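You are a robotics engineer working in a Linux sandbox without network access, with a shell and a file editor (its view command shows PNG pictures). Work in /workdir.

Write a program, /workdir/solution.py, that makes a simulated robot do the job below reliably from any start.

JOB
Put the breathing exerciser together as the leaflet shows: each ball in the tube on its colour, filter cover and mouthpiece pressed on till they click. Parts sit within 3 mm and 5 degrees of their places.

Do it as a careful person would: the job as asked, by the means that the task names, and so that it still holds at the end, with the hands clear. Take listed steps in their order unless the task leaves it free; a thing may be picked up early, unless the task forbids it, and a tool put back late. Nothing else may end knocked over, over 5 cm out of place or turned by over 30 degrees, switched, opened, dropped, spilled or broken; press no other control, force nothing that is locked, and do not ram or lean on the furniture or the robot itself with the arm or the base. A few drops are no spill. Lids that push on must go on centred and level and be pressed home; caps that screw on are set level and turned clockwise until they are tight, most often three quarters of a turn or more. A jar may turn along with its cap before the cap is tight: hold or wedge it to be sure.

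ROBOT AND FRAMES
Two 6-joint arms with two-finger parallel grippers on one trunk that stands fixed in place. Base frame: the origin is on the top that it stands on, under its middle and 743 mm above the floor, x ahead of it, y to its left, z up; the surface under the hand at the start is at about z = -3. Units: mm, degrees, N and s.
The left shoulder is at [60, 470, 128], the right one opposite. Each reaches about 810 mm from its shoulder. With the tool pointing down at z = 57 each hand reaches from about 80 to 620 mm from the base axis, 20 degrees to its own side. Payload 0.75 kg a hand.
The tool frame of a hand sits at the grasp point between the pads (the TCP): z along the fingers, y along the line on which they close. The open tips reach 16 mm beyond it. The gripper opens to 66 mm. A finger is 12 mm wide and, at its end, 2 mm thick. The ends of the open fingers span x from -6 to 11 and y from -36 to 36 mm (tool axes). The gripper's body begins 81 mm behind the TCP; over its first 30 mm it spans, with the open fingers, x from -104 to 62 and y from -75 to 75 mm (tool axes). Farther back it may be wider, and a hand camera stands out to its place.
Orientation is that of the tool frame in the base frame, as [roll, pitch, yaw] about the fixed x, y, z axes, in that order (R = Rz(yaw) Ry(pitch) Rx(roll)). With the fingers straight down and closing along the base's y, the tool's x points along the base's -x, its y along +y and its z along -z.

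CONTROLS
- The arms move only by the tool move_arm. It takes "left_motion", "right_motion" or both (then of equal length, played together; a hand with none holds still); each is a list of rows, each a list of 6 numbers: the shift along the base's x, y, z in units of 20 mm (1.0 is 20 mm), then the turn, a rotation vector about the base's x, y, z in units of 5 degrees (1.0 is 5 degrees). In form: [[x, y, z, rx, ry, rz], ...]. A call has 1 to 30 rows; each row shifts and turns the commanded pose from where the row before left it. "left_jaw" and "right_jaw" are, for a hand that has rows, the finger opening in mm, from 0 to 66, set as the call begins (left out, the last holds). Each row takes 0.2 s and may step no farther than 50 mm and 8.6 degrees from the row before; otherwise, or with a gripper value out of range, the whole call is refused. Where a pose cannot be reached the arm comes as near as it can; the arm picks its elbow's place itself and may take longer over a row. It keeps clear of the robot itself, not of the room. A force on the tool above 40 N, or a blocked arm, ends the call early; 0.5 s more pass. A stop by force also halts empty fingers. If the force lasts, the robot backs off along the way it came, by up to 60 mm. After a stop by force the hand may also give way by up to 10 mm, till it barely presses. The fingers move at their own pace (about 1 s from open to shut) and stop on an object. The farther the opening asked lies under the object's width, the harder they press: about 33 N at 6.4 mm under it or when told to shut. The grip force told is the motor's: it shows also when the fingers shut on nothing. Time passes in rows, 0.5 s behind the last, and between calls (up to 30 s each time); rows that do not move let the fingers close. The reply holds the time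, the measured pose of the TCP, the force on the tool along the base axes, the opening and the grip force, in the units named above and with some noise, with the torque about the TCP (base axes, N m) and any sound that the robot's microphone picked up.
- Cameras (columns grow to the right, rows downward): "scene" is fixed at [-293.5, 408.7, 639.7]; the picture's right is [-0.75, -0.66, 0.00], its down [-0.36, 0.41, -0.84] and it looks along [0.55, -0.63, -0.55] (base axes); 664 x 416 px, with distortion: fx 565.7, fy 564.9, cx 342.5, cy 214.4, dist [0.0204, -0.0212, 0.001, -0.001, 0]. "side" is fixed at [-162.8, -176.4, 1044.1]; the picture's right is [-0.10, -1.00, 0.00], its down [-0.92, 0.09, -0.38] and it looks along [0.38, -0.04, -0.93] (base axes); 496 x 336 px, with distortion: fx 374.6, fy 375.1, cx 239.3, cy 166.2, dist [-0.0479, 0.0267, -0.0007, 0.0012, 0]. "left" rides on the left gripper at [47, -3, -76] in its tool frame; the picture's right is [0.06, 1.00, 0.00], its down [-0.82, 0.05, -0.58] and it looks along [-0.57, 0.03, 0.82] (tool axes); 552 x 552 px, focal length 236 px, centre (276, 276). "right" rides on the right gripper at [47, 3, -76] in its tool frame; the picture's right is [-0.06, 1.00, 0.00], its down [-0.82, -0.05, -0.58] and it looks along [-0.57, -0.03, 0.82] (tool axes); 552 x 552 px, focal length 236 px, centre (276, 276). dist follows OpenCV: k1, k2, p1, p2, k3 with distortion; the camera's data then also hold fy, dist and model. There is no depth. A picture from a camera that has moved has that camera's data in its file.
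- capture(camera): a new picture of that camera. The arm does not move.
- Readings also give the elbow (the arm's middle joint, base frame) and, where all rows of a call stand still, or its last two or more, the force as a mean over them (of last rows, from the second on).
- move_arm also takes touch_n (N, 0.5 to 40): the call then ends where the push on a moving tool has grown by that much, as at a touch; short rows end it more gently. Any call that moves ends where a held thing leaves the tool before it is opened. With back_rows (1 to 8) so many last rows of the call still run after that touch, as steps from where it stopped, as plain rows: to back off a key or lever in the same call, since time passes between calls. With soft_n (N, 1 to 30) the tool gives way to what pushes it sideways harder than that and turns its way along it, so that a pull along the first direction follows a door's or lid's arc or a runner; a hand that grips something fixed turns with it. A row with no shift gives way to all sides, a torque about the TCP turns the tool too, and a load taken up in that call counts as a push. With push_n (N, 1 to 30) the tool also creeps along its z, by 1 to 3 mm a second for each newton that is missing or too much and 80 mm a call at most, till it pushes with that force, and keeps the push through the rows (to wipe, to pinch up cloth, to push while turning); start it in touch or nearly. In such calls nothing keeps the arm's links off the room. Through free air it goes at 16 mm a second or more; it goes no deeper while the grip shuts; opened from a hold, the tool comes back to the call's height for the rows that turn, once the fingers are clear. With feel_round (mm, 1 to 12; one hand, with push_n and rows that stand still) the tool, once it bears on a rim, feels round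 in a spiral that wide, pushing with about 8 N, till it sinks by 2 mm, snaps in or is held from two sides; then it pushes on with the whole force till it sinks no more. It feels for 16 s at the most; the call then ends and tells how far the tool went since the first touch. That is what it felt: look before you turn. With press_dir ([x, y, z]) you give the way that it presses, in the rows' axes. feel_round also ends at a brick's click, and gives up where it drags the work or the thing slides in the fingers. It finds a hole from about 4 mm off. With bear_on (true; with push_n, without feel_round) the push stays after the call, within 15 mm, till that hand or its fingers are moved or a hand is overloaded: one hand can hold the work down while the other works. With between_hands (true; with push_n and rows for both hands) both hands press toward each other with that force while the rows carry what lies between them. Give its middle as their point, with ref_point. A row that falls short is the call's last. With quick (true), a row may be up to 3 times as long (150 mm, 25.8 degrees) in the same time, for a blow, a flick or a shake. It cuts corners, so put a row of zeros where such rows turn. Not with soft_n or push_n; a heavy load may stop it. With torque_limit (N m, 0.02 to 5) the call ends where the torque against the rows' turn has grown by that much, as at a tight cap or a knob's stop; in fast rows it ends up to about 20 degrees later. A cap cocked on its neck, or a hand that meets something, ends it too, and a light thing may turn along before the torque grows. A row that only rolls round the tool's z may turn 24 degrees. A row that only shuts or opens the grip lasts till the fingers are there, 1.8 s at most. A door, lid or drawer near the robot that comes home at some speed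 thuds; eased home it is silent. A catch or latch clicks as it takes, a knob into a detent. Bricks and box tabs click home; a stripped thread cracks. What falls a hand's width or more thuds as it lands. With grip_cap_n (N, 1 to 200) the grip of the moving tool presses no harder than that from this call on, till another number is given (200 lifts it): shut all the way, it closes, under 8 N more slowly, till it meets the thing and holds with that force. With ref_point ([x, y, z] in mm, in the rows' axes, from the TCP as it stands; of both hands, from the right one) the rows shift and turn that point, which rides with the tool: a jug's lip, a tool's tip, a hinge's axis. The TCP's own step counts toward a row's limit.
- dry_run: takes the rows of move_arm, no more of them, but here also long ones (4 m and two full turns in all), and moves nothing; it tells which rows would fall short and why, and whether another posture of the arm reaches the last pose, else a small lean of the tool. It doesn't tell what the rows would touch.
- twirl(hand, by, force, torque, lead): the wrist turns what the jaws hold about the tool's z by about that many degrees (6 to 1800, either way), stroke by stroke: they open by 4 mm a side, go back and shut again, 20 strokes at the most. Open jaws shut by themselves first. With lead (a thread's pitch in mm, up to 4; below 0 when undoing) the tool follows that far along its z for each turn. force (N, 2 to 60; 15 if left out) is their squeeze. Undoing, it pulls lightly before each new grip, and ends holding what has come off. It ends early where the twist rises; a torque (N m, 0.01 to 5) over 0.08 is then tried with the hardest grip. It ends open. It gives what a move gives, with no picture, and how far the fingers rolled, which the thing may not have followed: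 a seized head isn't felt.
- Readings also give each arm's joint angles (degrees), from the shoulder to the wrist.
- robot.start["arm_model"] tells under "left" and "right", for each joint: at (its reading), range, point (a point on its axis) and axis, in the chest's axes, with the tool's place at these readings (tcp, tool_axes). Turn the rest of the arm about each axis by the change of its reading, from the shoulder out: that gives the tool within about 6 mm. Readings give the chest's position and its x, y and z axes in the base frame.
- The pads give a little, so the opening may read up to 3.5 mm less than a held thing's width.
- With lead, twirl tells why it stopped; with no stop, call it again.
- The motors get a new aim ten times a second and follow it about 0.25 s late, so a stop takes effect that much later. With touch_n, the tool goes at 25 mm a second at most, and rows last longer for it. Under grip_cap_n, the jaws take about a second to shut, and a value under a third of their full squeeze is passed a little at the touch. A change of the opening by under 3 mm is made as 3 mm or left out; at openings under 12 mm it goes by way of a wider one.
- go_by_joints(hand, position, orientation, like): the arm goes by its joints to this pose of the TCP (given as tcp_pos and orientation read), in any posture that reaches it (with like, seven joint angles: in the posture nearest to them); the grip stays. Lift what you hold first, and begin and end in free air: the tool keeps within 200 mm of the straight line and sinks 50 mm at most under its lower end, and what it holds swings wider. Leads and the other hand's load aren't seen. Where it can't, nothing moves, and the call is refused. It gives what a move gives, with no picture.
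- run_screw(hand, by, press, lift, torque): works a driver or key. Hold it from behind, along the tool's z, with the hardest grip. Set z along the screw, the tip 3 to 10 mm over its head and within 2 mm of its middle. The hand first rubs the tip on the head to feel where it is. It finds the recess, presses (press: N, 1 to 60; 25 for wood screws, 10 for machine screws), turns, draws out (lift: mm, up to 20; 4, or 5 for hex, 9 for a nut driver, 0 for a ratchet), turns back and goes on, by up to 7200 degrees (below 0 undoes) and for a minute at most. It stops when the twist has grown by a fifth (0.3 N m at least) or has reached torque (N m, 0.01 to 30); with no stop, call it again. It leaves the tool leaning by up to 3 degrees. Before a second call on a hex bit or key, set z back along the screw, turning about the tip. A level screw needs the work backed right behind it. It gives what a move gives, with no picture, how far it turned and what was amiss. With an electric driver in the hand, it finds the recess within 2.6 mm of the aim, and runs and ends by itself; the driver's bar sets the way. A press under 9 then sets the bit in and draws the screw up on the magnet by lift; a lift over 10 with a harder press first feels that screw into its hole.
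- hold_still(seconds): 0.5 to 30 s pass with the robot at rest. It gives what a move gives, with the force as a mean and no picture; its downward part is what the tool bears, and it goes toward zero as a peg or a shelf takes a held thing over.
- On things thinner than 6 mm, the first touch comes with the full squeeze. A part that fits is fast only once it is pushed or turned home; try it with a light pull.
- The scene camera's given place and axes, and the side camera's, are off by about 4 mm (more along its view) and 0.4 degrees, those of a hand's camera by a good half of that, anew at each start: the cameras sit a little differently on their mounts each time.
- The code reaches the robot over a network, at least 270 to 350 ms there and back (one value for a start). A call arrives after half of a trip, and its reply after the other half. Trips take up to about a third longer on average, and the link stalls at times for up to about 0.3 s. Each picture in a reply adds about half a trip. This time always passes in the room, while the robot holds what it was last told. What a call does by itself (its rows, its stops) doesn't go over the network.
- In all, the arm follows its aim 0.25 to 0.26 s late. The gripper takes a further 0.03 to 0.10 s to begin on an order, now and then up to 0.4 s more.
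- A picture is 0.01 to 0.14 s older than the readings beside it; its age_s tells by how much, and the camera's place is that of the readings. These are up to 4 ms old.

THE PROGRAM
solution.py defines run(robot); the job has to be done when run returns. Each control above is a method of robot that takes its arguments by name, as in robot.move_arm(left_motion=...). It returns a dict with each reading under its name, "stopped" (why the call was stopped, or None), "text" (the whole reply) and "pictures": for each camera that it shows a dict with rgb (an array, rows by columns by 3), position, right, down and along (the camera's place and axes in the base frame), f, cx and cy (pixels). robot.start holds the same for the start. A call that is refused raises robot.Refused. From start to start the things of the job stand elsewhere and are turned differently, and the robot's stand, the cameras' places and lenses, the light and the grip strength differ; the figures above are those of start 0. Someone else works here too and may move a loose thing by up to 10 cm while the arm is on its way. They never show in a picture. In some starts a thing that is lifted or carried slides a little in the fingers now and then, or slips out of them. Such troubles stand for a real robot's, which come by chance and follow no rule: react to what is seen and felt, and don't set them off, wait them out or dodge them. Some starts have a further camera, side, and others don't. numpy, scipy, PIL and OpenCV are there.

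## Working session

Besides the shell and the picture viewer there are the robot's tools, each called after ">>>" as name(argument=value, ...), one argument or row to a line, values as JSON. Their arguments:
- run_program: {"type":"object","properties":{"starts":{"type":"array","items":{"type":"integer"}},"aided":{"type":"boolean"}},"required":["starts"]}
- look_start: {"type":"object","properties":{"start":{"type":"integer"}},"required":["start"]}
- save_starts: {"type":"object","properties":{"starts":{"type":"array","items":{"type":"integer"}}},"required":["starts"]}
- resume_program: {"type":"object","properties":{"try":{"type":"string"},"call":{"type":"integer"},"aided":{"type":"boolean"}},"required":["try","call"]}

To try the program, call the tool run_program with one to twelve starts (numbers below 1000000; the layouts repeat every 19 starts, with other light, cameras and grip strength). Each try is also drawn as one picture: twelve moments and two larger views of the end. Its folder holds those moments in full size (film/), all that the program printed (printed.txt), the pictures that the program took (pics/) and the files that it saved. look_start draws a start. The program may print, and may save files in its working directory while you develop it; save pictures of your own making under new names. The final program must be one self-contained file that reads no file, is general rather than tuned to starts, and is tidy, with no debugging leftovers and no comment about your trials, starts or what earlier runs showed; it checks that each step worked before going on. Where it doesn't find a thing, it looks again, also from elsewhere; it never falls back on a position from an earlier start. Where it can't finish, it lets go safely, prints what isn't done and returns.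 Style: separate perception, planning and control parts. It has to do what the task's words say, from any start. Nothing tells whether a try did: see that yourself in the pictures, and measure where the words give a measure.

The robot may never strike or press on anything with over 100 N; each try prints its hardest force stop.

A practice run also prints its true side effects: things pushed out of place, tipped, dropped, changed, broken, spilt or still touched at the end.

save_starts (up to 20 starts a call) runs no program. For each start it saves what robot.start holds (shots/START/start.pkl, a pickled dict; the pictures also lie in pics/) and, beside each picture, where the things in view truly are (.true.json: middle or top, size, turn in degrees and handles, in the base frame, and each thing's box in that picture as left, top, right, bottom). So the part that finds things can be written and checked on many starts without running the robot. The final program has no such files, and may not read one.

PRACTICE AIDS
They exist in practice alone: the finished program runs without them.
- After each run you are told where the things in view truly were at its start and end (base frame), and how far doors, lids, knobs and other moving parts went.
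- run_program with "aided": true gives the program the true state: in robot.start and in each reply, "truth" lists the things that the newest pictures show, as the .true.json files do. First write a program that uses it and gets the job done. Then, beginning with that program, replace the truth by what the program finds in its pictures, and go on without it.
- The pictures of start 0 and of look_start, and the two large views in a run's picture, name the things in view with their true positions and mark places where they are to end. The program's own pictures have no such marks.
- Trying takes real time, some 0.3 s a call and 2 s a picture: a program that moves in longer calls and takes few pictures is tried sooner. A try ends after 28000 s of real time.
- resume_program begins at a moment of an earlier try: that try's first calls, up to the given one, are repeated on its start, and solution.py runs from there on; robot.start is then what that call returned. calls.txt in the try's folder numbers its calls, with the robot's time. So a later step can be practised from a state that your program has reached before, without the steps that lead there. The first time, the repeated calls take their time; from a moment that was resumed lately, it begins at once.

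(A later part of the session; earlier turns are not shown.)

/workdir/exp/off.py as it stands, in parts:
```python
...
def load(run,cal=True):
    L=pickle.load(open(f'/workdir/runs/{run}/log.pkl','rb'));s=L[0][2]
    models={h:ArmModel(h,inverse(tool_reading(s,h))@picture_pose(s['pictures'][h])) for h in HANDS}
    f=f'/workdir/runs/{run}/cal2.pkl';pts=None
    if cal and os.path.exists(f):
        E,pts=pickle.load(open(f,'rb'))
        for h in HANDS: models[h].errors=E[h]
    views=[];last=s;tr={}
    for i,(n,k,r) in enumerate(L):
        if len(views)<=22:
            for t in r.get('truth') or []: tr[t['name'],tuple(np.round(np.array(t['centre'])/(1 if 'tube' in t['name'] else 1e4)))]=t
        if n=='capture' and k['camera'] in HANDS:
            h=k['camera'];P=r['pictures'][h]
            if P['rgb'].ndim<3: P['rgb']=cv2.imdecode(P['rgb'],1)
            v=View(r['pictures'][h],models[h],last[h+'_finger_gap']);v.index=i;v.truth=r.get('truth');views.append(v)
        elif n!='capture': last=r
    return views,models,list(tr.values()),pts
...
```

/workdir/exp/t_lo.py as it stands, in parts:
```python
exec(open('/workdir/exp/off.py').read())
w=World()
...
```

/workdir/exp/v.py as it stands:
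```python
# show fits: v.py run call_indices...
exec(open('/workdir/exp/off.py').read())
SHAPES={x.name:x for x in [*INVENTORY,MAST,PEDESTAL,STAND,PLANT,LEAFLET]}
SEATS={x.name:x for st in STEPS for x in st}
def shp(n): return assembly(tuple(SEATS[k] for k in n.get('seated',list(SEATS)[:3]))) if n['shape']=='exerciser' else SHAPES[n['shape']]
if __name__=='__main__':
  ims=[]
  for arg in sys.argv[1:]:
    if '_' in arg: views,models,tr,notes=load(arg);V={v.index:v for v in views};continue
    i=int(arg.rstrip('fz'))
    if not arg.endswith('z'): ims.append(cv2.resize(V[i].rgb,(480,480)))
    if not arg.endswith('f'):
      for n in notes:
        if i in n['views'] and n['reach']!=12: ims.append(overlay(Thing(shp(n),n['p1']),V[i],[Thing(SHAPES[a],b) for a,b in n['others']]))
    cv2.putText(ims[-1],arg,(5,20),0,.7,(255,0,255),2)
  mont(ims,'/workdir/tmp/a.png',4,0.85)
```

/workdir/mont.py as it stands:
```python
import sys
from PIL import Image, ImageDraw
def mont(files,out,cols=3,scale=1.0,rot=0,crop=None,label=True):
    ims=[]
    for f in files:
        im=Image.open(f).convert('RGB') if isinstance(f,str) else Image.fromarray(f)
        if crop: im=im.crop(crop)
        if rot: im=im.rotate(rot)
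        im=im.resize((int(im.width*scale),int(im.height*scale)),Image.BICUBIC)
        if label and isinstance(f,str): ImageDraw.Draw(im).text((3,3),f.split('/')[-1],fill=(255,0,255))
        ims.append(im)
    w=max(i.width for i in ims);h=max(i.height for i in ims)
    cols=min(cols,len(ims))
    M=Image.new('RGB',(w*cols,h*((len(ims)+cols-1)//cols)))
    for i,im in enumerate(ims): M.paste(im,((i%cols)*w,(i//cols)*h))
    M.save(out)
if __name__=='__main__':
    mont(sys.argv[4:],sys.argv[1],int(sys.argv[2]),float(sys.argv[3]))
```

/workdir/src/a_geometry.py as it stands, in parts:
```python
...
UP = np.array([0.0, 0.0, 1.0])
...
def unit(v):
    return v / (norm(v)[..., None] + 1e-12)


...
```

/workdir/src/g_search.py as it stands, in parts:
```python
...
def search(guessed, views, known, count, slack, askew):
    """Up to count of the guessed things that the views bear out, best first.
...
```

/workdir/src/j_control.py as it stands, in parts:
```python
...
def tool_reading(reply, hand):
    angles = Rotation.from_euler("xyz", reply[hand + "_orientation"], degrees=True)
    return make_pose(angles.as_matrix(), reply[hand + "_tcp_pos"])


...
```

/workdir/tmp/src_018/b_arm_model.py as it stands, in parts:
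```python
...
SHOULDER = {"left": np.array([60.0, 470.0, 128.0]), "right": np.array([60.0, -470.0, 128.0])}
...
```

View /workdir/tmp/a.png

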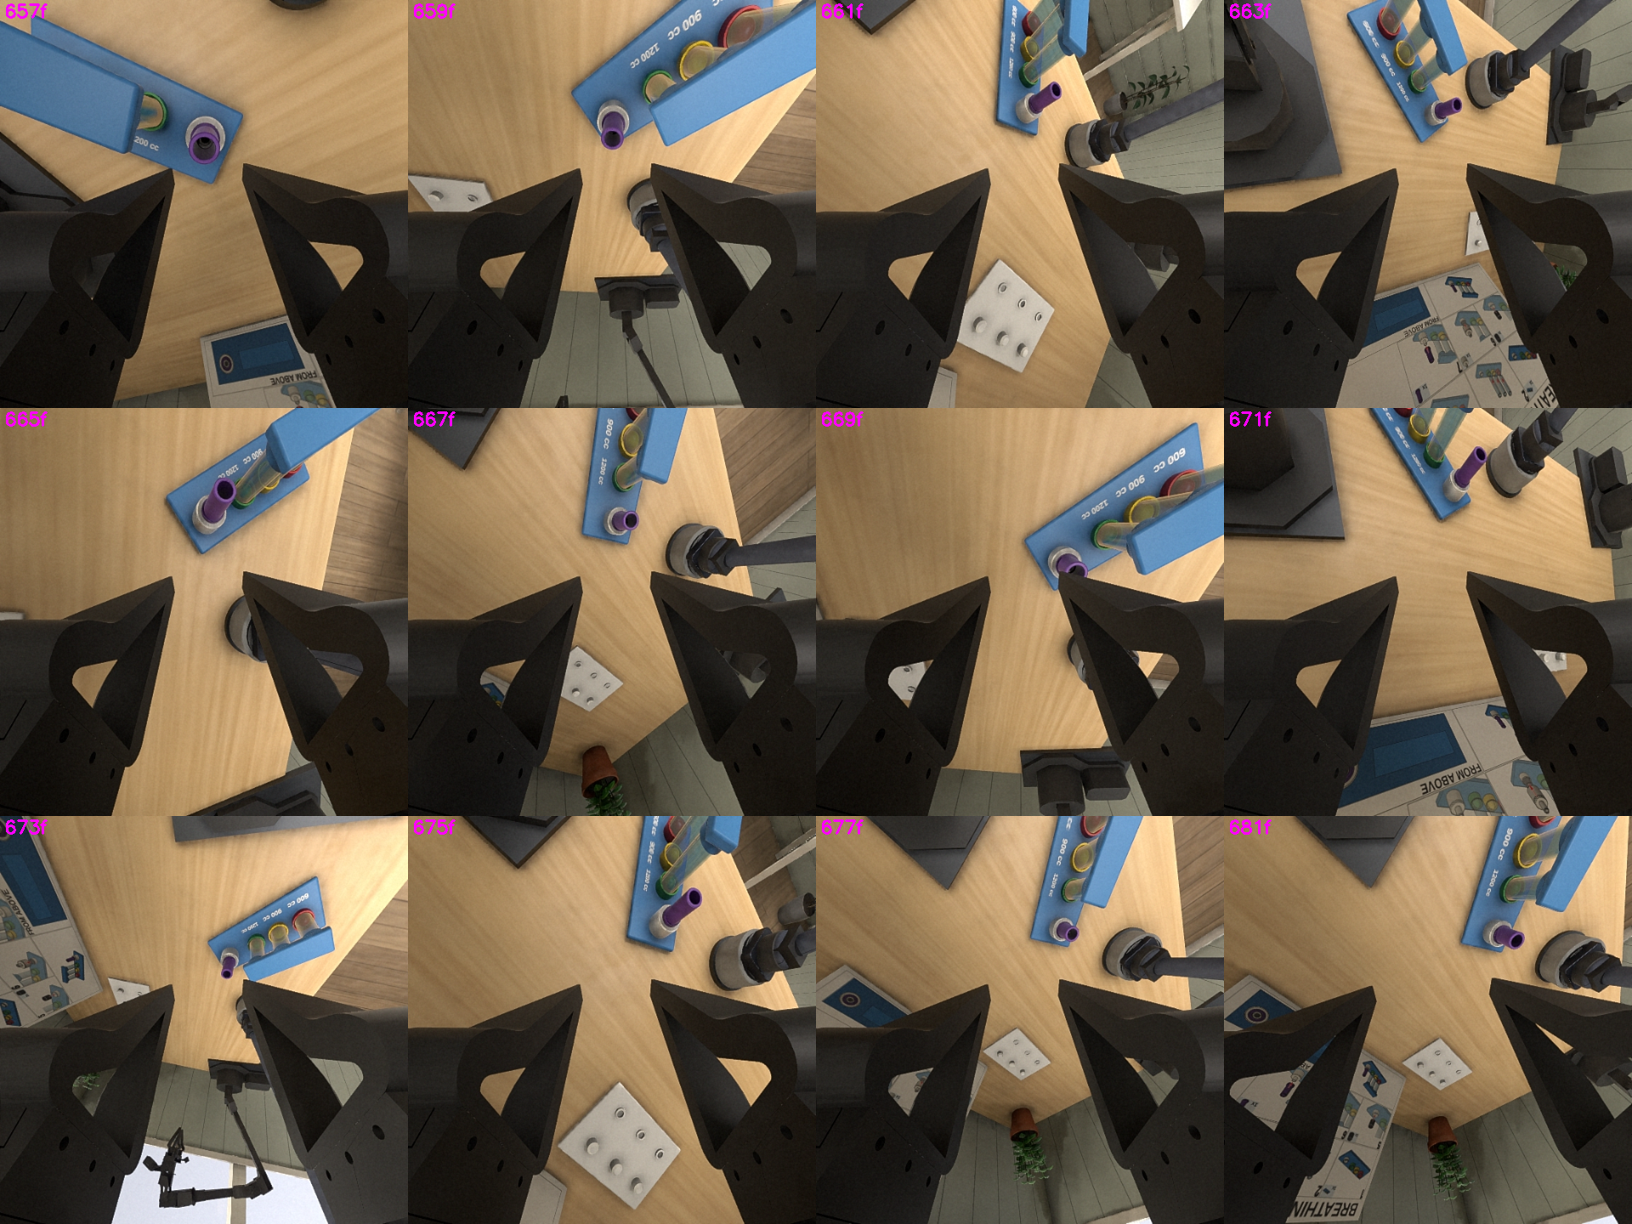

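```bash
cd /workdir && grep capture runs/025_start3800/calls.txt | awk '$1>605 && $1<658' | tr '\n' ';'; awk -F'[][ ]+' '$2>=607 && $2<=631' runs/025_start3800/dev.txt | cut -c1-200; python exp/v.py 025_start3800 $(grep capture runs/025_start3800/calls.txt | awk '$1>608 && $1<658{printf "%sf ",$1}')
```

```text
607 1019.8 s capture;610 1027.7 s capture;612 1029.6 s capture;618 1036.7 s capture;620 1043.5 s capture;622 1046.2 s capture;644 1073.8 s capture;657 1097.7 s capture;[607  1020] refresh 1.2s base[ 141.8 -219.5   13.2]t0 drying board[414.2  18.3  10.6]t1 mouthpiece[  87.4 -164.2   69.5]t6
[607  1020] PICK mouthpiece right cost 1.9 [  87.4 -164.2   69.5] -> [  85.5 -164.9   65.1] tilt 13 10 held [10.   0.  44.5]
[608  1026]   travel right [ 100.5 -167.9  148.4] err [-0.2 -0.3 -1.  -0.  -0.2 -0. ] 0.0s
[609  1027]   gap 39.0 38.6 0.1
[610  1027]   fit mouthpiece  [  87.9 -164.3   70.2] d [ 0.5 -0.   0.7] [-0.   0.1 -1.5] 0.85
[612  1029]   fit mouthpiece  [  87.9 -164.5   69.9] d [-0.  -0.2 -0.3] [ 0.  -0.  -0.5] 0.86
[615  1033]   home_in 3 [-0.2 -0.3  1.  -0.2  0.1  0.2]
[616  1034]   gap 15 23.0 26.7
[618  1036]   fit mouthpiece held [  87.  -165.1   93.8] d [-1.1  0.8 -1.1] [ 1.7  1.1 -0.2] 0.84
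[619  1043]   travel right [  86.7 -166.   122.8] err [ 0.3 -0.9 -2.6 -0.3  0.4  0.5] 0.1s
[620  1043]   fit mouthpiece held [  85.8 -165.5   97.3] d [ 0.1  0.3 -1.1] [ 0.1 -2.1  0. ] 0.57
[620  1043]   fit mouthpiece held [  88.5 -167.6   99. ] d [ 2.9 -1.8  0.7] [ -9.4 -14.6   0.2] 0.74
[620  1043]   fit exerciser  [ 139.5 -218.6   62.7] d [-2.4  0.8  0.5] [0.1 0.2 1.2] 0.41
[622  1046]   fit mouthpiece held [  84.6 -165.2   91. ] d [-0.1  0.   0.3] [ 0.1 -0.  -0.1] 0.78
[622  1046]   fit filter cover  [  81.8 -165.6   34.9] d [-0.  -0.3 -0.1] [0. 0. 0.] 0.42
[622  1046]   SPIGOT [-0. -0.]
[630  1055]   home_in 8 [ 0.2 -0.8 -1.3  0.1 -0.1 -0.2]
[631  1056]     sink/press 0 [  81.8 -165.9   57.2] F [-0.1  1.  -0.2] gap 22.4
```

View /workdir/tmp/a.png

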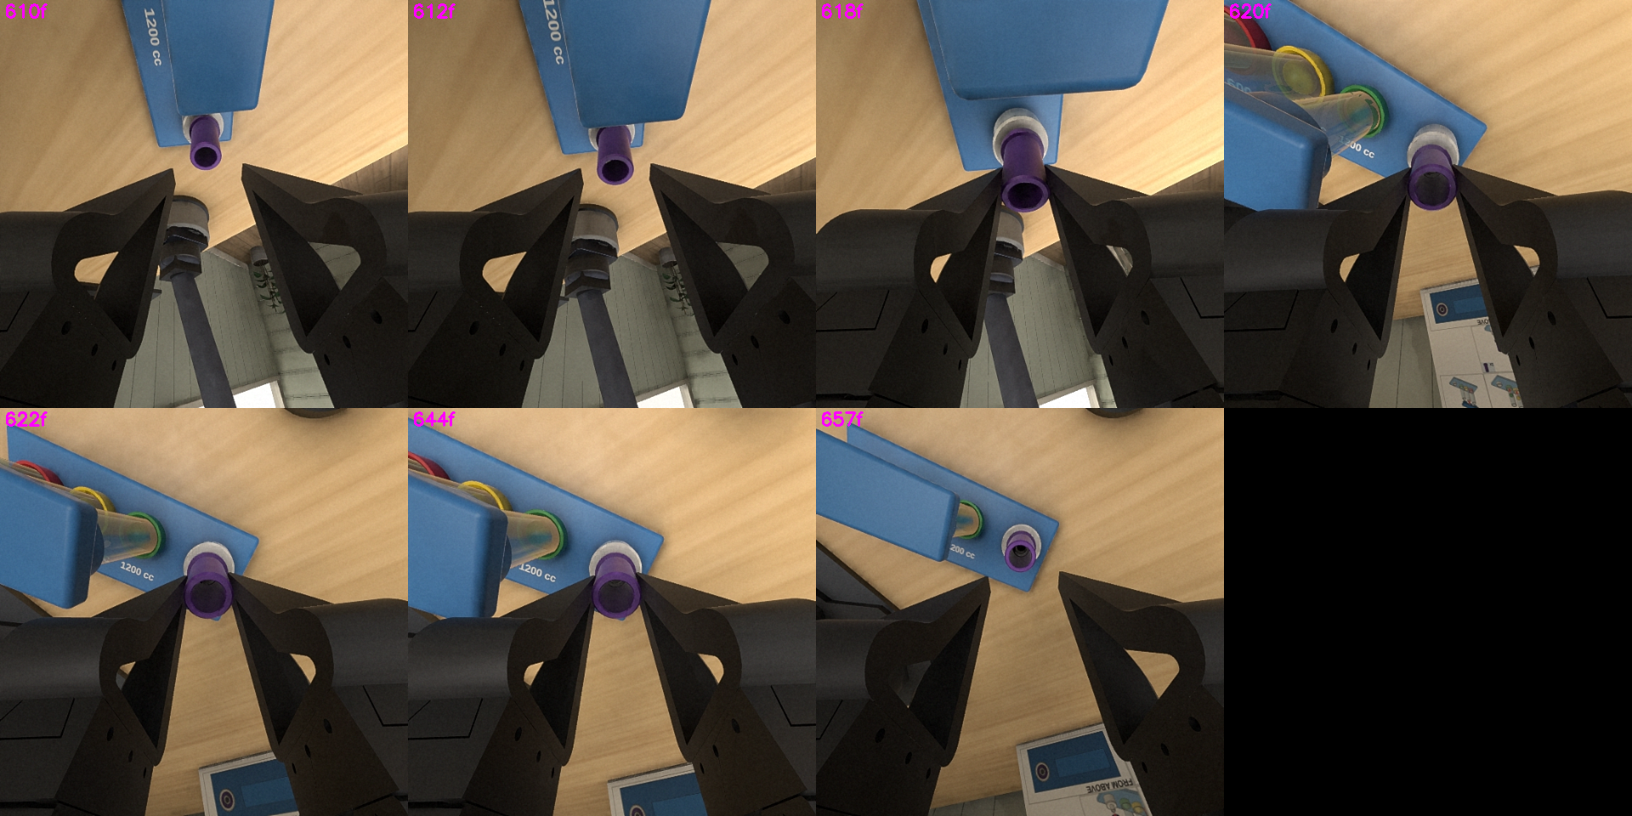

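```bash
cd /workdir && cat exp/snaps.py; for r in 016 017 018 019 020 025; do python exp/snaps.py $r; done 2>&1 | cut -c1-160 | head -90; grep -h "PUSH mouthpiece\|PUSH filter cover" runs/01[5-9]*/dev.txt runs/02*/dev.txt | sed 's/.*PUSH //' | awk '{print $1, ($1=="filter"?$3:$2), int(($1=="filter"?$5:$4))}' | sort | uniq -c | sort -k2,3 -k4n
```

```text
import pickle,numpy as np,glob,sys
from scipy.spatial.transform import Rotation as R
for pat in sys.argv[1:]:
  for f in sorted(glob.glob(f'/workdir/runs/{pat}*/log.pkl')):
    L=[x for x in pickle.load(open(f,'rb')) if isinstance(x,tuple) and x[0]=='move_arm'];o=[]
    for i,(n,k,r) in enumerate(L):
        if 'snap' in str(r.get('heard')):
            h='left' if 'left_motion' in k else 'right'
            t=np.degrees(np.arccos(-R.from_euler('xyz',r[h+'_orientation'],degrees=True).as_matrix()[2,2]))
            o.append(f"t{t:.0f} g{r[h+'_finger_gap']:.0f} F{L[i-1][2][h+'_wrist_force'][2]:.0f}>{r[h+'_wrist_force'][2]:.0f} dz{r[h+'_tcp_pos'][2]-L[i-1][2][h+'_tcp_pos'][2]:.1f}")
    print(f.split('/')[3],' | '.join(o))
016_start17 
016_start18 
016_start4 
016_start5 
017_start12 t48 g38 F18>20 dz-1.2 | t47 g22 F15>16 dz-1.7
017_start16 t20 g38 F16>18 dz-0.8 | t35 g23 F16>20 dz-1.3
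017_start17 t19 g38 F22>20 dz-1.1 | t69 g22 F18>16 dz-3.1
017_start18 
017_start2 t25 g39 F8>17 dz-1.3 | t75 g22 F18>22 dz-1.2
017_start3 t50 g38 F15>20 dz-1.0 | t59 g22 F16>19 dz-1.4
017_start5 t61 g38 F14>12 dz-0.9
017_start6 t19 g38 F17>18 dz-1.8 | t40 g22 F12>16 dz-2.2
018_start1900 t21 g38 F23>22 dz-0.9 | t71 g22 F15>14 dz-3.0
018_start1901 t16 g39 F12>16 dz-1.0 | t56 g23 F6>8 dz0.1
018_start1902 t24 g38 F12>17 dz-1.1 | t64 g22 F15>16 dz-3.9
018_start1903 t21 g39 F20>24 dz-1.1 | t79 g22 F16>14 dz-3.4
018_start1904 
018_start1905 t20 g39 F14>16 dz-1.0 | t59 g23 F16>16 dz-3.6
018_start1906 t20 g38 F19>20 dz-1.2 | t19 g23 F14>13 dz-4.7
018_start1907 t12 g38 F12>16 dz-0.9 | t41 g23 F11>14 dz-1.3
018_start1908 t10 g38 F9>11 dz-1.2 | t53 g22 F16>14 dz-3.5
018_start1909 t20 g38 F18>18 dz-0.7 | t49 g22 F18>16 dz-2.8
018_start1910 t16 g38 F20>20 dz-0.7 | t49 g23 F18>16 dz-3.1
018_start1911 t21 g38 F19>22 dz-0.6 | t52 g23 F16>15 dz-3.6
019_start1902 t25 g39 F14>18 dz-1.0 | t55 g22 F6>11 dz-0.8
019_start1904 t19 g38 F14>16 dz-1.0 | t52 g23 F17>16 dz-3.3
019_start1905 t19 g38 F15>16 dz-1.3 | t59 g23 F15>15 dz-3.8
019_start1909 t20 g38 F13>15 dz-1.1 | t49 g22 F16>18 dz-1.6
019_start1910 t16 g38 F19>21 dz-0.5 | t48 g23 F17>18 dz-1.3
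019_start1912 t19 g38 F10>8 dz-0.7 | t47 g23 F15>14 dz-2.1
019_start1913 t20 g38 F19>22 dz-1.1 | t49 g23 F18>15 dz-3.0
019_start1914 t39 g38 F18>18 dz-1.0 | t59 g22 F13>14 dz-1.3
019_start1915 t19 g39 F15>15 dz-0.7 | t48 g22 F16>16 dz-2.5
019_start1916 t20 g38 F13>18 dz-0.8 | t39 g23 F23>24 dz-8.1
019_start1917 t20 g38 F4>16 dz-1.3 | t49 g23 F16>15 dz-1.8
019_start1918 t19 g39 F9>14 dz-0.7 | t51 g23 F11>11 dz-1.4
020_start3800 
020_start3801 t16 g38 F15>19 dz-1.1 | t46 g22 F15>13 dz-3.6
020_start3804 t19 g38 F17>22 dz-0.7 | t50 g22 F16>19 dz-0.4
020_start3807 t12 g38 F12>14 dz-0.8 | t41 g23 F19>19 dz-3.9
020_start3808 t10 g38 F19>22 dz-2.4 | t54 g22 F15>15 dz-2.9
020_start3809 t53 g38 F10>13 dz-1.1 | t54 g22 F15>14 dz-3.6
020_start3810 t17 g38 F14>16 dz-1.2 | t47 g23 F21>18 dz-4.4
020_start3811 t20 g39 F13>13 dz-0.9 | t62 g22 F17>15 dz-3.2
020_start3813 t30 g38 F13>15 dz-1.2 | t49 g23 F16>17 dz-1.2
020_start3815 t20 g39 F13>16 dz-1.1 | t58 g22 F14>17 dz-1.2
025_start22 t21 g39 F15>15 dz-1.2 | t70 g23 F17>17 dz-3.8
025_start24 t19 g38 F12>14 dz-0.9 | t58 g23 F18>17 dz-3.2
025_start25 t30 g39 F14>16 dz-1.0 | t19 g22 F15>17 dz-3.9
025_start26 t12 g39 F17>19 dz-1.9 | t74 g22 F17>18 dz-3.7
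025_start33 t29 g38 F12>13 dz-1.2 | t58 g23 F13>14 dz-1.0
025_start35 t39 g38 F17>21 dz-1.0 | t33 g15 F27>2 dz-32.1
025_start36 t19 g38 F18>16 dz-0.9 | t49 g22 F20>15 dz-2.3
025_start37 t50 g38 F11>14 dz-1.2
025_start3800 t51 g38 F13>17 dz-1.1 | t8 g22 F20>17 dz-3.5
025_start44 t20 g38 F16>18 dz-0.7 | t10 g22 F18>20 dz-2.1
      5 filter True 0
     25 filter True 1
     24 filter True 2
      4 filter True 3
      1 mouthpiece False 27
      6 mouthpiece False 33
     13 mouthpiece False 34
     12 mouthpiece False 35
      8 mouthpiece False 36
      1 mouthpiece False 37
      1 mouthpiece False 38
     16 mouthpiece True 0
      6 mouthpiece True 1
      7 mouthpiece True 2
      7 mouthpiece True 3
     13 mouthpiece True 4
      6 mouthpiece True 5
```

```bash
cd /workdir && grep -c "PUSH mouthpiece False" runs/01[5-9]*/dev.txt runs/02*/dev.txt | grep -v ":0"; n=$(grep -n "PICK mouthpiece" runs/025_start35/dev.txt | tail -1 | cut -d: -f1); tail -n +$n runs/025_start35/dev.txt | grep -v "  fit\|  travel" | cut -c1-200 | head -44; n=$(grep -n "PUSH mouthpiece" runs/019_start1916/dev.txt | tail -1 | cut -d: -f1); grep "PICK mouth" runs/019_start1916/dev.txt; tail -n +$n runs/019_start1916/dev.txt | grep -v "  fit\|  travel" | cut -c1-200 | head -14; grep -l "gap 0 " runs/*/dev.txt | while read f; do echo $f $(grep -A40 "PUSH mouthpiece True\|PUSH filter cover True" $f | grep -c "gap 0 "); done | grep -v " 0$"
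```

```text
runs/015_start5/dev.txt:1
runs/017_start17/dev.txt:6
runs/017_start3/dev.txt:1
runs/018_start1900/dev.txt:1
runs/018_start1902/dev.txt:9
runs/018_start1909/dev.txt:5
runs/018_start1910/dev.txt:5
runs/019_start1910/dev.txt:4
runs/020_start3804/dev.txt:2
runs/020_start3807/dev.txt:1
runs/020_start3809/dev.txt:4
runs/020_start3813/dev.txt:1
runs/020_start3815/dev.txt:1
runs/025_start24/dev.txt:1
[694  1148] PICK mouthpiece right cost 5.6 [264.8 -25.3  12.3] -> [178.4  31.6  64.2] tilt 53 40 held [-19.4   0.   36.6]
[696  1159]   gap 39.0 38.9 0.1
[703  1165]   home_in 4 [ 0.4 -0.4  0.4 -0.  -0.1 -0.1]
[704  1167]   gap 15 22.8 32.9
[711  1181]   SPIGOT [-0.1  0.2]
[716  1188]   home_in 5 [-0.  -0.2 -0.3 -0.1  0.1  0. ]
[717  1189]     sink/press 0 [177.5  32.1  56.6] F [-0.6  0.4  2.3] gap 22.4
[718  1190]     sink/press 0 [177.8  32.3  55.5] F [0.1 0.8 2.6] gap 22.4
[719  1191]     sink/press 0 [178.2  31.6  54.4] F [ 0.3 -1.2  1.4] gap 22.4
[720  1192]     sink/press 0 [177.9  31.2  53.5] F [-0.7 -0.1  3.2] gap 22.4
[721  1193]     sink/press 0 [178.1  31.3  52.6] F [-0.5 -0.9  4.6] gap 22.4
[722  1194]     sink/press 0 [178.2  32.   51.9] F [-1.4 -3.6  6.1] gap 22.4
[723  1195]     sink/press 0 [178.3  32.2  51.9] F [-2.1 -2.2  7.8] gap 22.4
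[724  1197]     sink/press 3 [178.1  31.7  47.6] F [-0.4 -0.4  6.2] gap 22.4
[725  1199]     sink/press 3 [178.2  31.9  47.4] F [-0.3  0.6  8.4] gap 22.4
[726  1201]     sink/press 3 [178.3  31.5  46.2] F [-0.3  3.8 12.3] gap 22.4
[727  1204]     sink/press 3 [178.4  31.4  46. ] F [ 0.4  7.1 14.6] gap 22.4
[728  1206]     sink/press 3 [177.9  29.9  45.1] F [ 0.5  4.4 15.2] gap 22.4
[730  1207]   PUSH mouthpiece True short 5.4 [-0.4  0. ] 14
[731  1209]     sink/press 3.5 [173.5  21.9  85.4] F [-0.5  2.1  3.6] gap 22.4
[732  1212]     sink/press 3.5 [173.6  21.9  85.4] F [-1.1  0.7  5.2] gap 22.4
[733  1214]     sink/press 3.5 [173.6  21.8  85.3] F [0.9 4.4 8.6] gap 22.4
[734  1216]     sink/press 3.5 [173.6  21.5  85.4] F [ 0.4  3.5 11.4] gap 22.4
[735  1218]     sink/press 3.5 [173.6  21.3  85.3] F [ 0.8  4.2 15.7] gap 22.4
[736  1220]     sink/press 3.5 [172.9  20.4  84.9] F [-0.7  5.6 19.1] gap 22.4
[737  1222]     sink/press 3.5 [172.9  20.3  84.8] F [ 0.2  6.4 22.5] gap 22.4
[738  1224]     sink/press 3.5 [173.   20.2  84.8] F [-0.4  6.9 24.9] gap 22.4
[739  1226]     sink/press 3.5 [172.8  19.9  84.7] F [-0.1 10.6 29.7] gap 22.4
[740  1228]     sink/press 3.5 [172.4  18.3  83.3] F [ 0.8 10.3 27.3] gap 22.4
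[741  1230]   TEXT ['heard: snap', 'stopped in row 5 (right hand): the held thing left the tool; the commanded pose is now the measured one']
[741  1230] SETBACK a move ended early: stopped in row 5 (right hand): the held thing left the tool; the commanded pose is now the measured one
[742  1231]   gap 39.0 38.9 0.1
[744  1234]   SEEN mouthpiece [-0.  -0.5  2.5  1.9 -2.3  0.1]
[744  1234]   HOME mouthpiece True
[754  1254] refresh 1.0s base[257.1  41.5  12.5]t0 drying board[492.6 257.8   9.6]t1
[754  1254]   SEEN tube on green [-5.1 -0.8  1.  -2.4  2.6 -0. ]
[754  1254]   HOME tube on green True
[754  1254]   SEEN tube on red [-0.4  0.3 -0.1 -0.6  1.5  0.1]
[754  1254]   HOME tube on red True
[754  1254]   SEEN tube on yellow [ 4.1  2.4  0.4  3.1 -1.9  0. ]
[754  1254]   HOME tube on yellow True
[754  1254]   SEEN bridge [-0.  -0.1  0.4  0.4  0.2  0. ]
[754  1254]   HOME bridge True
[754  1254]   SEEN filter cover [ 0.3 -0.8  2.1 -0.1  0.3 -0. ]
[404   597] PICK mouthpiece right cost 4.2 [ 351.7 -106.8   13.3] -> [179.7  32.   65.9] tilt 53 40 held [-12.4  -0.   28.2]
[442   652]   PUSH mouthpiece True short 2.4 [-0.6  0.3] 15
[443   655]     sink/press 3.5 [173.3  22.7  74.3] F [0.5 0.5 0.6] gap 22.9
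[444   657]     sink/press 3.5 [173.2  22.7  74.3] F [0.3 2.  4. ] gap 22.9
[445   659]     sink/press 3.5 [173.4  22.6  74.3] F [0.6 3.8 9.9] gap 22.9
[446   661]     sink/press 3.5 [173.4  22.4  74.3] F [ 0.4  4.  13. ] gap 22.9
[447   663]     sink/press 3.5 [173.3  22.3  74.1] F [ 1.2  4.2 14.2] gap 22.9
[448   665]     sink/press 3.5 [173.3  21.8  73.9] F [ 1.6  7.1 16.8] gap 22.9
[449   667]     sink/press 3.5 [173.2  21.2  73.2] F [ 0.6  7.1 19.4] gap 22.9
[450   669]     sink/press 3.5 [173.3  21.   73.1] F [-0.1  9.8 23.4] gap 22.9
[451   671]     sink/press 3.5 [173.   20.   71.2] F [ 1.4 11.1 22.6] gap 22.9
[452   673]   TEXT ['heard: snap']
[452   673]     sink/press 3.5 [171.4  16.9  63. ] F [ 0.8 10.8 23.8] gap 22.9
[454   675]   gap 39.0 38.9 0.1
[456   678]   SEEN mouthpiece [-0.1 -0.4  2.4  2.2 -2.2  0. ]
runs/014_start13/dev.txt 1
runs/014_start8/dev.txt 1
runs/017_start16/dev.txt 1
runs/017_start18/dev.txt 2
runs/017_start5/dev.txt 2
```

```bash
cd /workdir && cat > exp/wrench.py <<'E'
import pickle,numpy as np,glob,sys,re
np.set_printoptions(suppress=True,precision=1,linewidth=200)
exec(open('/workdir/exp/off.py').read())
for pat in sys.argv[1:]:
  for f in sorted(glob.glob(f'/workdir/runs/{pat}*/log.pkl')):
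    A=pickle.load(open(f,'rb'));errs,notes=pickle.load(open(f.replace('log.pkl','cal2.pkl'),'rb'))
    txt=open(f.replace('log.pkl','dev.txt')).read().splitlines();o=[]
    for i,(n,k,r) in enumerate(A):
        if n=='move_arm' and 'snap' in str(r.get('heard')):
            h='left' if 'left_motion' in k else 'right'
            pick=[l for l in txt if 'PICK' in l and int(l[1:].split()[0])<i][-1]
            tgt=np.array(re.search(r'-> \[(.*?)\]',pick).group(1).split(),float);held=np.array(re.search(r'held \[(.*?)\]',pick).group(1).split(),float)
            j=i-1
            while A[j][0]!='move_arm': j-=1
            p=A[j][2];T=tool_reading(p,h);F=np.array(p[h+'_wrist_force']);M=np.array(p[h+'_moment'])*1e3
            foot=T[:3,:3]@held+[0,0,8]
            Mp=M+np.cross(-foot,F)
            rad=unit((T[:3,3]-SHOULDER[h])*[1,1,0]);tan=np.cross(UP,rad)
            o.append(f"Fz{F[2]:4.0f} Frad{F@rad:5.1f} Ftan{F@tan:5.1f} Mrad{Mp@rad:5.0f} Mtan{Mp@tan:5.0f}")
    print(f"{f.split('/')[3]:15s}",' | '.join(o))
E
python exp/wrench.py 019 020 025
```

```text
019_start1902   Fz  14 Frad  1.9 Ftan -0.7 Mrad  -85 Mtan  120 | Fz   6 Frad  2.4 Ftan -0.6 Mrad   52 Mtan   65
019_start1904   Fz  14 Frad  5.2 Ftan -0.9 Mrad  -83 Mtan -129 | Fz  17 Frad -0.8 Ftan -0.4 Mrad   20 Mtan  143
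019_start1905   Fz  15 Frad  8.9 Ftan  1.2 Mrad    6 Mtan   87 | Fz  15 Frad -1.4 Ftan  0.8 Mrad  137 Mtan   33
019_start1909   Fz  13 Frad  2.8 Ftan -0.3 Mrad  125 Mtan -100 | Fz  16 Frad  0.4 Ftan -1.3 Mrad -251 Mtan  -54
019_start1910   Fz  19 Frad  2.8 Ftan  0.4 Mrad   -1 Mtan -158 | Fz  17 Frad  2.6 Ftan  0.5 Mrad  139 Mtan  -65
019_start1912   Fz  10 Frad  3.8 Ftan  1.0 Mrad  -76 Mtan  228 | Fz  15 Frad  2.8 Ftan -0.6 Mrad -220 Mtan   20
019_start1913   Fz  19 Frad  6.3 Ftan -0.1 Mrad  -89 Mtan   78 | Fz  18 Frad -1.1 Ftan -1.1 Mrad -202 Mtan  -52
019_start1914   Fz  18 Frad  1.3 Ftan -1.0 Mrad -131 Mtan  -10 | Fz  13 Frad -2.4 Ftan -1.8 Mrad   63 Mtan   53
019_start1915   Fz  15 Frad  1.0 Ftan  0.6 Mrad   53 Mtan  -90 | Fz  16 Frad  3.2 Ftan -1.0 Mrad -105 Mtan   -7
019_start1916   Fz  13 Frad  1.8 Ftan  1.8 Mrad  101 Mtan -330 | Fz  23 Frad 11.1 Ftan  1.4 Mrad  205 Mtan   32
019_start1917   Fz   4 Frad -0.1 Ftan -1.0 Mrad    8 Mtan  144 | Fz  16 Frad -3.2 Ftan  0.9 Mrad  169 Mtan   48
019_start1918   Fz   9 Frad  2.4 Ftan -0.1 Mrad  -40 Mtan -281 | Fz  11 Frad -2.2 Ftan  1.0 Mrad -132 Mtan  -44
020_start3800   
020_start3801   Fz  15 Frad -2.2 Ftan  0.7 Mrad   69 Mtan -212 | Fz  15 Frad -4.3 Ftan  0.7 Mrad   26 Mtan  -28
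020_start3804   Fz  17 Frad  7.2 Ftan -1.1 Mrad  -10 Mtan -182 | Fz  16 Frad  4.1 Ftan -0.1 Mrad  138 Mtan   20
020_start3807   Fz  12 Frad  3.0 Ftan -0.4 Mrad  106 Mtan -220 | Fz  19 Frad  3.1 Ftan -0.2 Mrad -118 Mtan   41
020_start3808   Fz  19 Frad -7.4 Ftan -0.5 Mrad  101 Mtan -318 | Fz  15 Frad -5.7 Ftan  1.4 Mrad -104 Mtan  -35
020_start3809   Fz  10 Frad -2.2 Ftan  2.5 Mrad -157 Mtan   97 | Fz  15 Frad -0.4 Ftan  1.7 Mrad -101 Mtan  152
020_start3810   Fz  14 Frad  2.9 Ftan -1.3 Mrad   12 Mtan  120 | Fz  21 Frad -1.8 Ftan  1.7 Mrad   88 Mtan  115
020_start3811   Fz  13 Frad -0.0 Ftan -0.1 Mrad  -48 Mtan -199 | Fz  17 Frad -3.5 Ftan -0.5 Mrad  149 Mtan   21
020_start3813   Fz  13 Frad  4.6 Ftan -0.7 Mrad  -34 Mtan   92 | Fz  16 Frad -3.6 Ftan  0.2 Mrad -194 Mtan  -31
020_start3815   Fz  13 Frad  3.4 Ftan -0.6 Mrad  -59 Mtan  -54 | Fz  14 Frad  1.1 Ftan -1.9 Mrad -158 Mtan  -71
025_start22     Fz  15 Frad  1.8 Ftan -1.3 Mrad   24 Mtan  150 | Fz  17 Frad -2.9 Ftan  0.2 Mrad  108 Mtan   82
025_start24     Fz  12 Frad  4.6 Ftan  1.2 Mrad  -51 Mtan  -40 | Fz  18 Frad -1.7 Ftan  0.3 Mrad   38 Mtan   29
025_start25     Fz  14 Frad  8.0 Ftan  1.5 Mrad  -28 Mtan  175 | Fz  15 Frad  2.0 Ftan -0.6 Mrad  117 Mtan -217
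025_start26     Fz  17 Frad  5.9 Ftan  0.4 Mrad  121 Mtan  258 | Fz  17 Frad -2.1 Ftan  0.4 Mrad   89 Mtan -109
025_start33     Fz  12 Frad  2.3 Ftan -0.0 Mrad   44 Mtan -125 | Fz  13 Frad -1.7 Ftan -0.9 Mrad  -91 Mtan  -94
025_start35     Fz  17 Frad  8.8 Ftan  0.1 Mrad  210 Mtan  -89 | Fz  27 Frad 10.2 Ftan  1.8 Mrad  125 Mtan   -6
025_start36     Fz  18 Frad -0.4 Ftan -0.4 Mrad   27 Mtan  -57 | Fz  20 Frad -5.3 Ftan -1.5 Mrad  170 Mtan   36
025_start37     Fz  11 Frad  3.3 Ftan -1.7 Mrad -132 Mtan  -99
025_start3800   Fz  13 Frad -1.1 Ftan  0.6 Mrad -110 Mtan  169 | Fz  20 Frad  3.2 Ftan -0.8 Mrad -175 Mtan  -94
025_start44     Fz  16 Frad  1.0 Ftan -0.1 Mrad   59 Mtan -268 | Fz  18 Frad  4.6 Ftan  0.4 Mrad  -11 Mtan  -26
```

```bash
cd /workdir && grep "PICK\|INJECT\|SETBACK\|refresh\|TEXT" runs/025_start37/dev.txt | cut -c1-260 | head -50; python - <<'E'
import json,glob
for f in glob.glob('/workdir/shots/37/pics/*scene*.true.json'):
    for t in json.load(open(f))['things'] if isinstance(json.load(open(f)),dict) else json.load(open(f)): print(str(t)[:200])
E
```

```text
[ 46    93] refresh 3.1s base[187.9 -10.6  12.9]t0 drying board[407.8 248.9  10.6]t0 bridge[ 522.1 -305.9   11. ]t0 mouthpiece[ 376.9 -217.4   13. ]t93 red ball[472.4  -1.2  10.5]t0 yellow ball[375.8 283.7  18.5]t0 green ball[536.4 286.6  10.2]t0 filter[343.4 
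[ 46    93] PICK tube left cost 0.2 [353.9 419.8  50.2] -> [243.2  40.9  61.7] tilt 0 0 held [ 3.7  0.  93. ]
[ 80   166] PICK tube left cost 0.3 [231.5 315.7  49.9] -> [184.4 -27.1  61.8] tilt 0 0 held [ 3.7 -0.  93. ]
[116   214] PICK tube left cost 0.7 [603.3 321.9  50.1] -> [213.9   6.9  62. ] tilt 10 10 held [18.5  0.  91.7]
[166   280] PICK yellow ball left cost 1.7 [375.8 283.7  18.5] -> [214.5   5.6 120. ] tilt 0 0 held [ 3.7 -0.  20.6]
[185   309]   TEXT ['heard: thud']
[188   313] PICK green ball left cost 1.8 [536.4 286.6  10.2] -> [185.  -28.8 120.1] tilt 0 0 held [ 3.7  0.  20.6]
[207   341]   TEXT ['heard: thud']
[210   344] PICK red ball left cost 2.0 [472.4  -1.2  10.5] -> [244.   38.6 119.9] tilt 20 0 held [ 7.2  0.  20. ]
[231   375]   TEXT ['heard: thud']
[235   384] PICK bridge right cost 0.9 [ 522.1 -305.9   11. ] -> [214.7   5.2 112.7] tilt 10 10 held [ 6.8  0.  27.7]
[250   406] INJECT bridge [ 277.4 -102.2  173.7]
[250   406] SETBACK the bridge was dropped on purpose
[262   422] refresh 5.8s base[188.  -10.4  11.3]t0 drying board[409.  250.5   9.3]t1 filter[343.7  51.1  10.8]t0 filter cover[359.9  -7.8  20.5]t0 bridge[ 353.5 -207.8   10.9]t0
[262   422] PICK bridge right cost 1.0 [ 353.5 -207.8   10.9] -> [213.8   6.7 111.3] tilt 0 0 held [ 3.7  0.  28. ]
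[326   513] PICK filter right cost 2.0 [343.7  51.1  10.8] -> [142.8 -75.   22.7] tilt 20 20 held [10.7 -0.  31.3]
[341   537]   TEXT ['heard: thud']
[342   539] INJECT filter [172.3 -88.8 111.2]
[342   539] SETBACK the filter was dropped on purpose
[354   557] refresh 3.1s base[188.1 -10.7  11.8]t0 drying board[409.1 250.3   9.6]t1 filter cover[359.7  -7.9  21. ]t0 filter[ 164.1 -205.    11.3]t90
[354   557] PICK filter right cost 104.6 [ 164.1 -205.    11.3] -> [ 170.  -200.    11.8] tilt 0 0 held [24.2  0.  12. ]
[376   595] PICK filter right cost 3.4 [ 170.  -200.    11.8] -> [142.6 -74.6  22.7] tilt 40 50 held [19.4  0.  25.2]
[412   641] PICK filter cover right cost 1.8 [359.7  -7.9  21. ] -> [142.5 -75.6  32.8] tilt 20 20 held [10.2  0.  25.9]
[427   665] INJECT filter cover [230.9 -78.3 175.4]
[427   665] SETBACK the filter cover was dropped on purpose
[439   682] refresh 11.3s base[188.1 -10.6  11.8]t0 drying board[408.9 249.3  10.5]t1 filter cover[341.6 -10.   18.4]t90
[439   682] PICK filter cover right cost 104.3 [341.6 -10.   18.4] -> [350.  -20.   20.1] tilt 0 0 held [-15.3   0.    8. ]
[467   735] PICK filter cover right cost 3.0 [350.  -20.   20.1] -> [142.4 -74.4  32.4] tilt 40 50 held [18.3  0.  20.2]
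[507   800]   TEXT ['heard: snap']
[557   894] refresh 5.0s base[187.1 -15.   13.3]t0 drying board[408.1 249.   10.5]t1
[603   987] refresh 5.9s base[187.3 -15.1  13.4]t0 drying board[408.  249.   10.6]t0 mouthpiece[ 153.6 -373.2   13. ]t93
[649  1083] refresh 1.6s base[187.2 -15.   13.4]t0 drying board[408.3 248.8  10.6]t0 mouthpiece[ 153.5 -373.3   12.3]t93
[695  1174] refresh 1.7s base[187.1 -15.   13.3]t0 drying board[408.1 249.   10.8]t0 mouthpiece[ 153.6 -373.3   13. ]t93
[741  1265] refresh 1.7s base[187.1 -15.   13.4]t0 drying board[408.2 249.2  10.6]t0 mouthpiece[ 153.4 -373.3   12.9]t93
[787  1356] refresh 1.7s base[187.2 -15.   13.3]t0 drying board[408.1 248.9  10.7]t0 mouthpiece[ 153.6 -373.3   13.3]t93
[833  1447] refresh 1.7s base[187.2 -15.1  13.4]t0 drying board[408.1 248.8  10.6]t0 mouthpiece[ 153.5 -373.4   13.1]t93
[879  1537] refresh 1.8s base[187.1 -15.3  13.5]t0 drying board[408.  249.   10.6]t0 mouthpiece[ 153.6 -373.    12.9]t93
[925  1628] refresh 1.9s base[187.2 -15.   13.4]t0 drying board[408.1 248.8  11. ]t0 mouthpiece[ 153.5 -373.    12.8]t93
[971  1719] refresh 1.6s base[187.3 -15.1  13.3]t0 drying board[408.  248.8  10.8]t0 mouthpiece[ 153.5 -373.1   13.2]t93
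[1017  1810] refresh 1.8s base[187.3 -15.   13.5]t0 drying board[408.  248.9  10.8]t0 mouthpiece[ 153.4 -373.    12.8]t93
[1063  1902] refresh 1.7s base[187.2 -15.   13.5]t0 drying board[407.8 249.1  10.7]t0 mouthpiece[ 153.5 -373.1   12.8]t93
[1109  1993] refresh 1.8s base[187.1 -15.1  13.4]t0 drying board[407.9 249.2  10.3]t0 mouthpiece[ 153.3 -373.1   13.3]t93
[1155  2085] refresh 2.0s base[187.3 -15.2  13.3]t0 drying board[407.9 248.8  10.5]t0 mouthpiece[ 153.6 -373.3   13.5]t93
[1201  2176] refresh 1.8s base[187.3 -15.1  13.4]t0 drying board[408.  249.1  10.7]t0 mouthpiece[ 153.6 -373.2   13.4]t93
[1247  2267] refresh 1.7s base[187.3 -15.   13.4]t0 drying board[408.  249.1  10.6]t0 mouthpiece[ 153.5 -373.1   13.2]t93
[1293  2359] refresh 1.7s base[187.1 -15.1  13.5]t0 drying board[408.1 248.9  10.7]t0 mouthpiece[ 153.5 -373.2   12.9]t93
[1339  2449] refresh 1.7s base[187.2 -15.1  13.6]t0 drying board[408.2 249.   10.7]t0 mouthpiece[ 153.6 -373.1   13.2]t93
[1385  2540] refresh 1.7s base[187.2 -15.   13.6]t0 drying board[408.  249.2  10.6]t0 mouthpiece[ 153.7 -373.    13.2]t93
[1431  2630] refresh 1.7s base[187.3 -15.1  13.3]t0 drying board[408.2 249.1  10.5]t0 mouthpiece[ 153.6 -372.8   13.4]t93
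[1477  2722] refresh 1.7s base[187.3 -15.1  13.5]t0 drying board[408.1 249.1  10. ]t0 mouthpiece[ 153.5 -373.1   13.4]t93
{'name': 'exerciser base', 'centre': [187.0, -12.0, 10.0], 'size': [220.0, 90.0, 26.0], 'yaw': -131.0, 'tilt': 0, 'foot_top_z': [-3.0, 23.0], 'box': [346, 177, 420, 243]}
{'name': 'clear tube', 'centre': [231.0, 314.0, 47.0], 'size': [28.0, 28.0, 100.0], 'yaw': 107.0, 'tilt': 0, 'foot_top_z': [-3.0, 97.0], 'box': [431, 274, 457, 334]}
{'name': 'red ball', 'centre': [472.0, -3.0, 7.0], 'size': [20.0, 20.0, 20.0], 'yaw': -58.0, 'tilt': 0, 'foot_top_z': [-3.0, 17.0], 'box': [244, 231, 255, 241]}
{'name': 'clear tube', 'centre': [354.0, 418.0, 47.0], 'size': [28.0, 28.0, 100.0], 'yaw': 158.0, 'tilt': 0, 'foot_top_z': [-3.0, 97.0], 'box': [385, 348, 411, 414]}
{'name': 'yellow ball', 'centre': [376.0, 282.0, 15.0], 'size': [20.0, 20.0, 20.0], 'yaw': -59.0, 'tilt': 0, 'foot_top_z': [5.0, 25.0], 'box': [340, 321, 353, 334]}
{'name': 'clear tube', 'centre': [603.0, 320.0, 47.0], 'size': [28.0, 28.0, 100.0], 'yaw': -15.0, 'tilt': 0, 'foot_top_z': [-3.0, 97.0], 'box': [173, 341, 209, 406]}
{'name': 'green ball', 'centre': [537.0, 285.0, 7.0], 'size': [20.0, 20.0, 20.0], 'yaw': -46.0, 'tilt': 0, 'foot_top_z': [-3.0, 17.0], 'box': [235, 353, 249, 367]}
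{'name': 'top bridge', 'centre': [521.0, -309.0, 8.0], 'size': [132.0, 38.0, 22.0], 'yaw': 37.0, 'tilt': 0, 'foot_top_z': [-3.0, 19.0], 'box': [177, 148, 230, 181]}
{'name': 'filter', 'centre': [343.0, 48.0, 9.0], 'size': [24.0, 24.0, 24.0], 'yaw': 116.0, 'tilt': 0, 'foot_top_z': [-3.0, 21.0], 'box': [316, 228, 328, 246]}
{'name': 'filter cover', 'centre': [359.0, -11.0, 19.0], 'size': [40.0, 40.0, 44.0], 'yaw': 53.0, 'tilt': 0, 'foot_top_z': [-3.0, 41.0], 'box': [296, 206, 316, 233]}
{'name': 'mouthpiece', 'centre': [376.0, -220.0, 11.0], 'size': [29.0, 29.0, 50.0], 'yaw': 167.0, 'tilt': 93, 'foot_top_z': [-5.0, 27.0], 'box': [263, 165, 286, 178]}
{'name': 'drying board', 'centre': [408.0, 247.0, 8.0], 'size': [200.0, 130.0, 22.0], 'yaw': -88.0, 'tilt': 0, 'foot_top_z': [-3.0, 19.0], 'box': [264, 272, 384, 386]}
{'name': 'exerciser leaflet', 'centre': [642.0, 16.0, 130.0], 'size': [420.0, 193.0, 265.0], 'yaw': -87.0, 'tilt': 0, 'foot_top_z': [-3.0, 263.0], 'box': [77, 89, 235, 372]}
```

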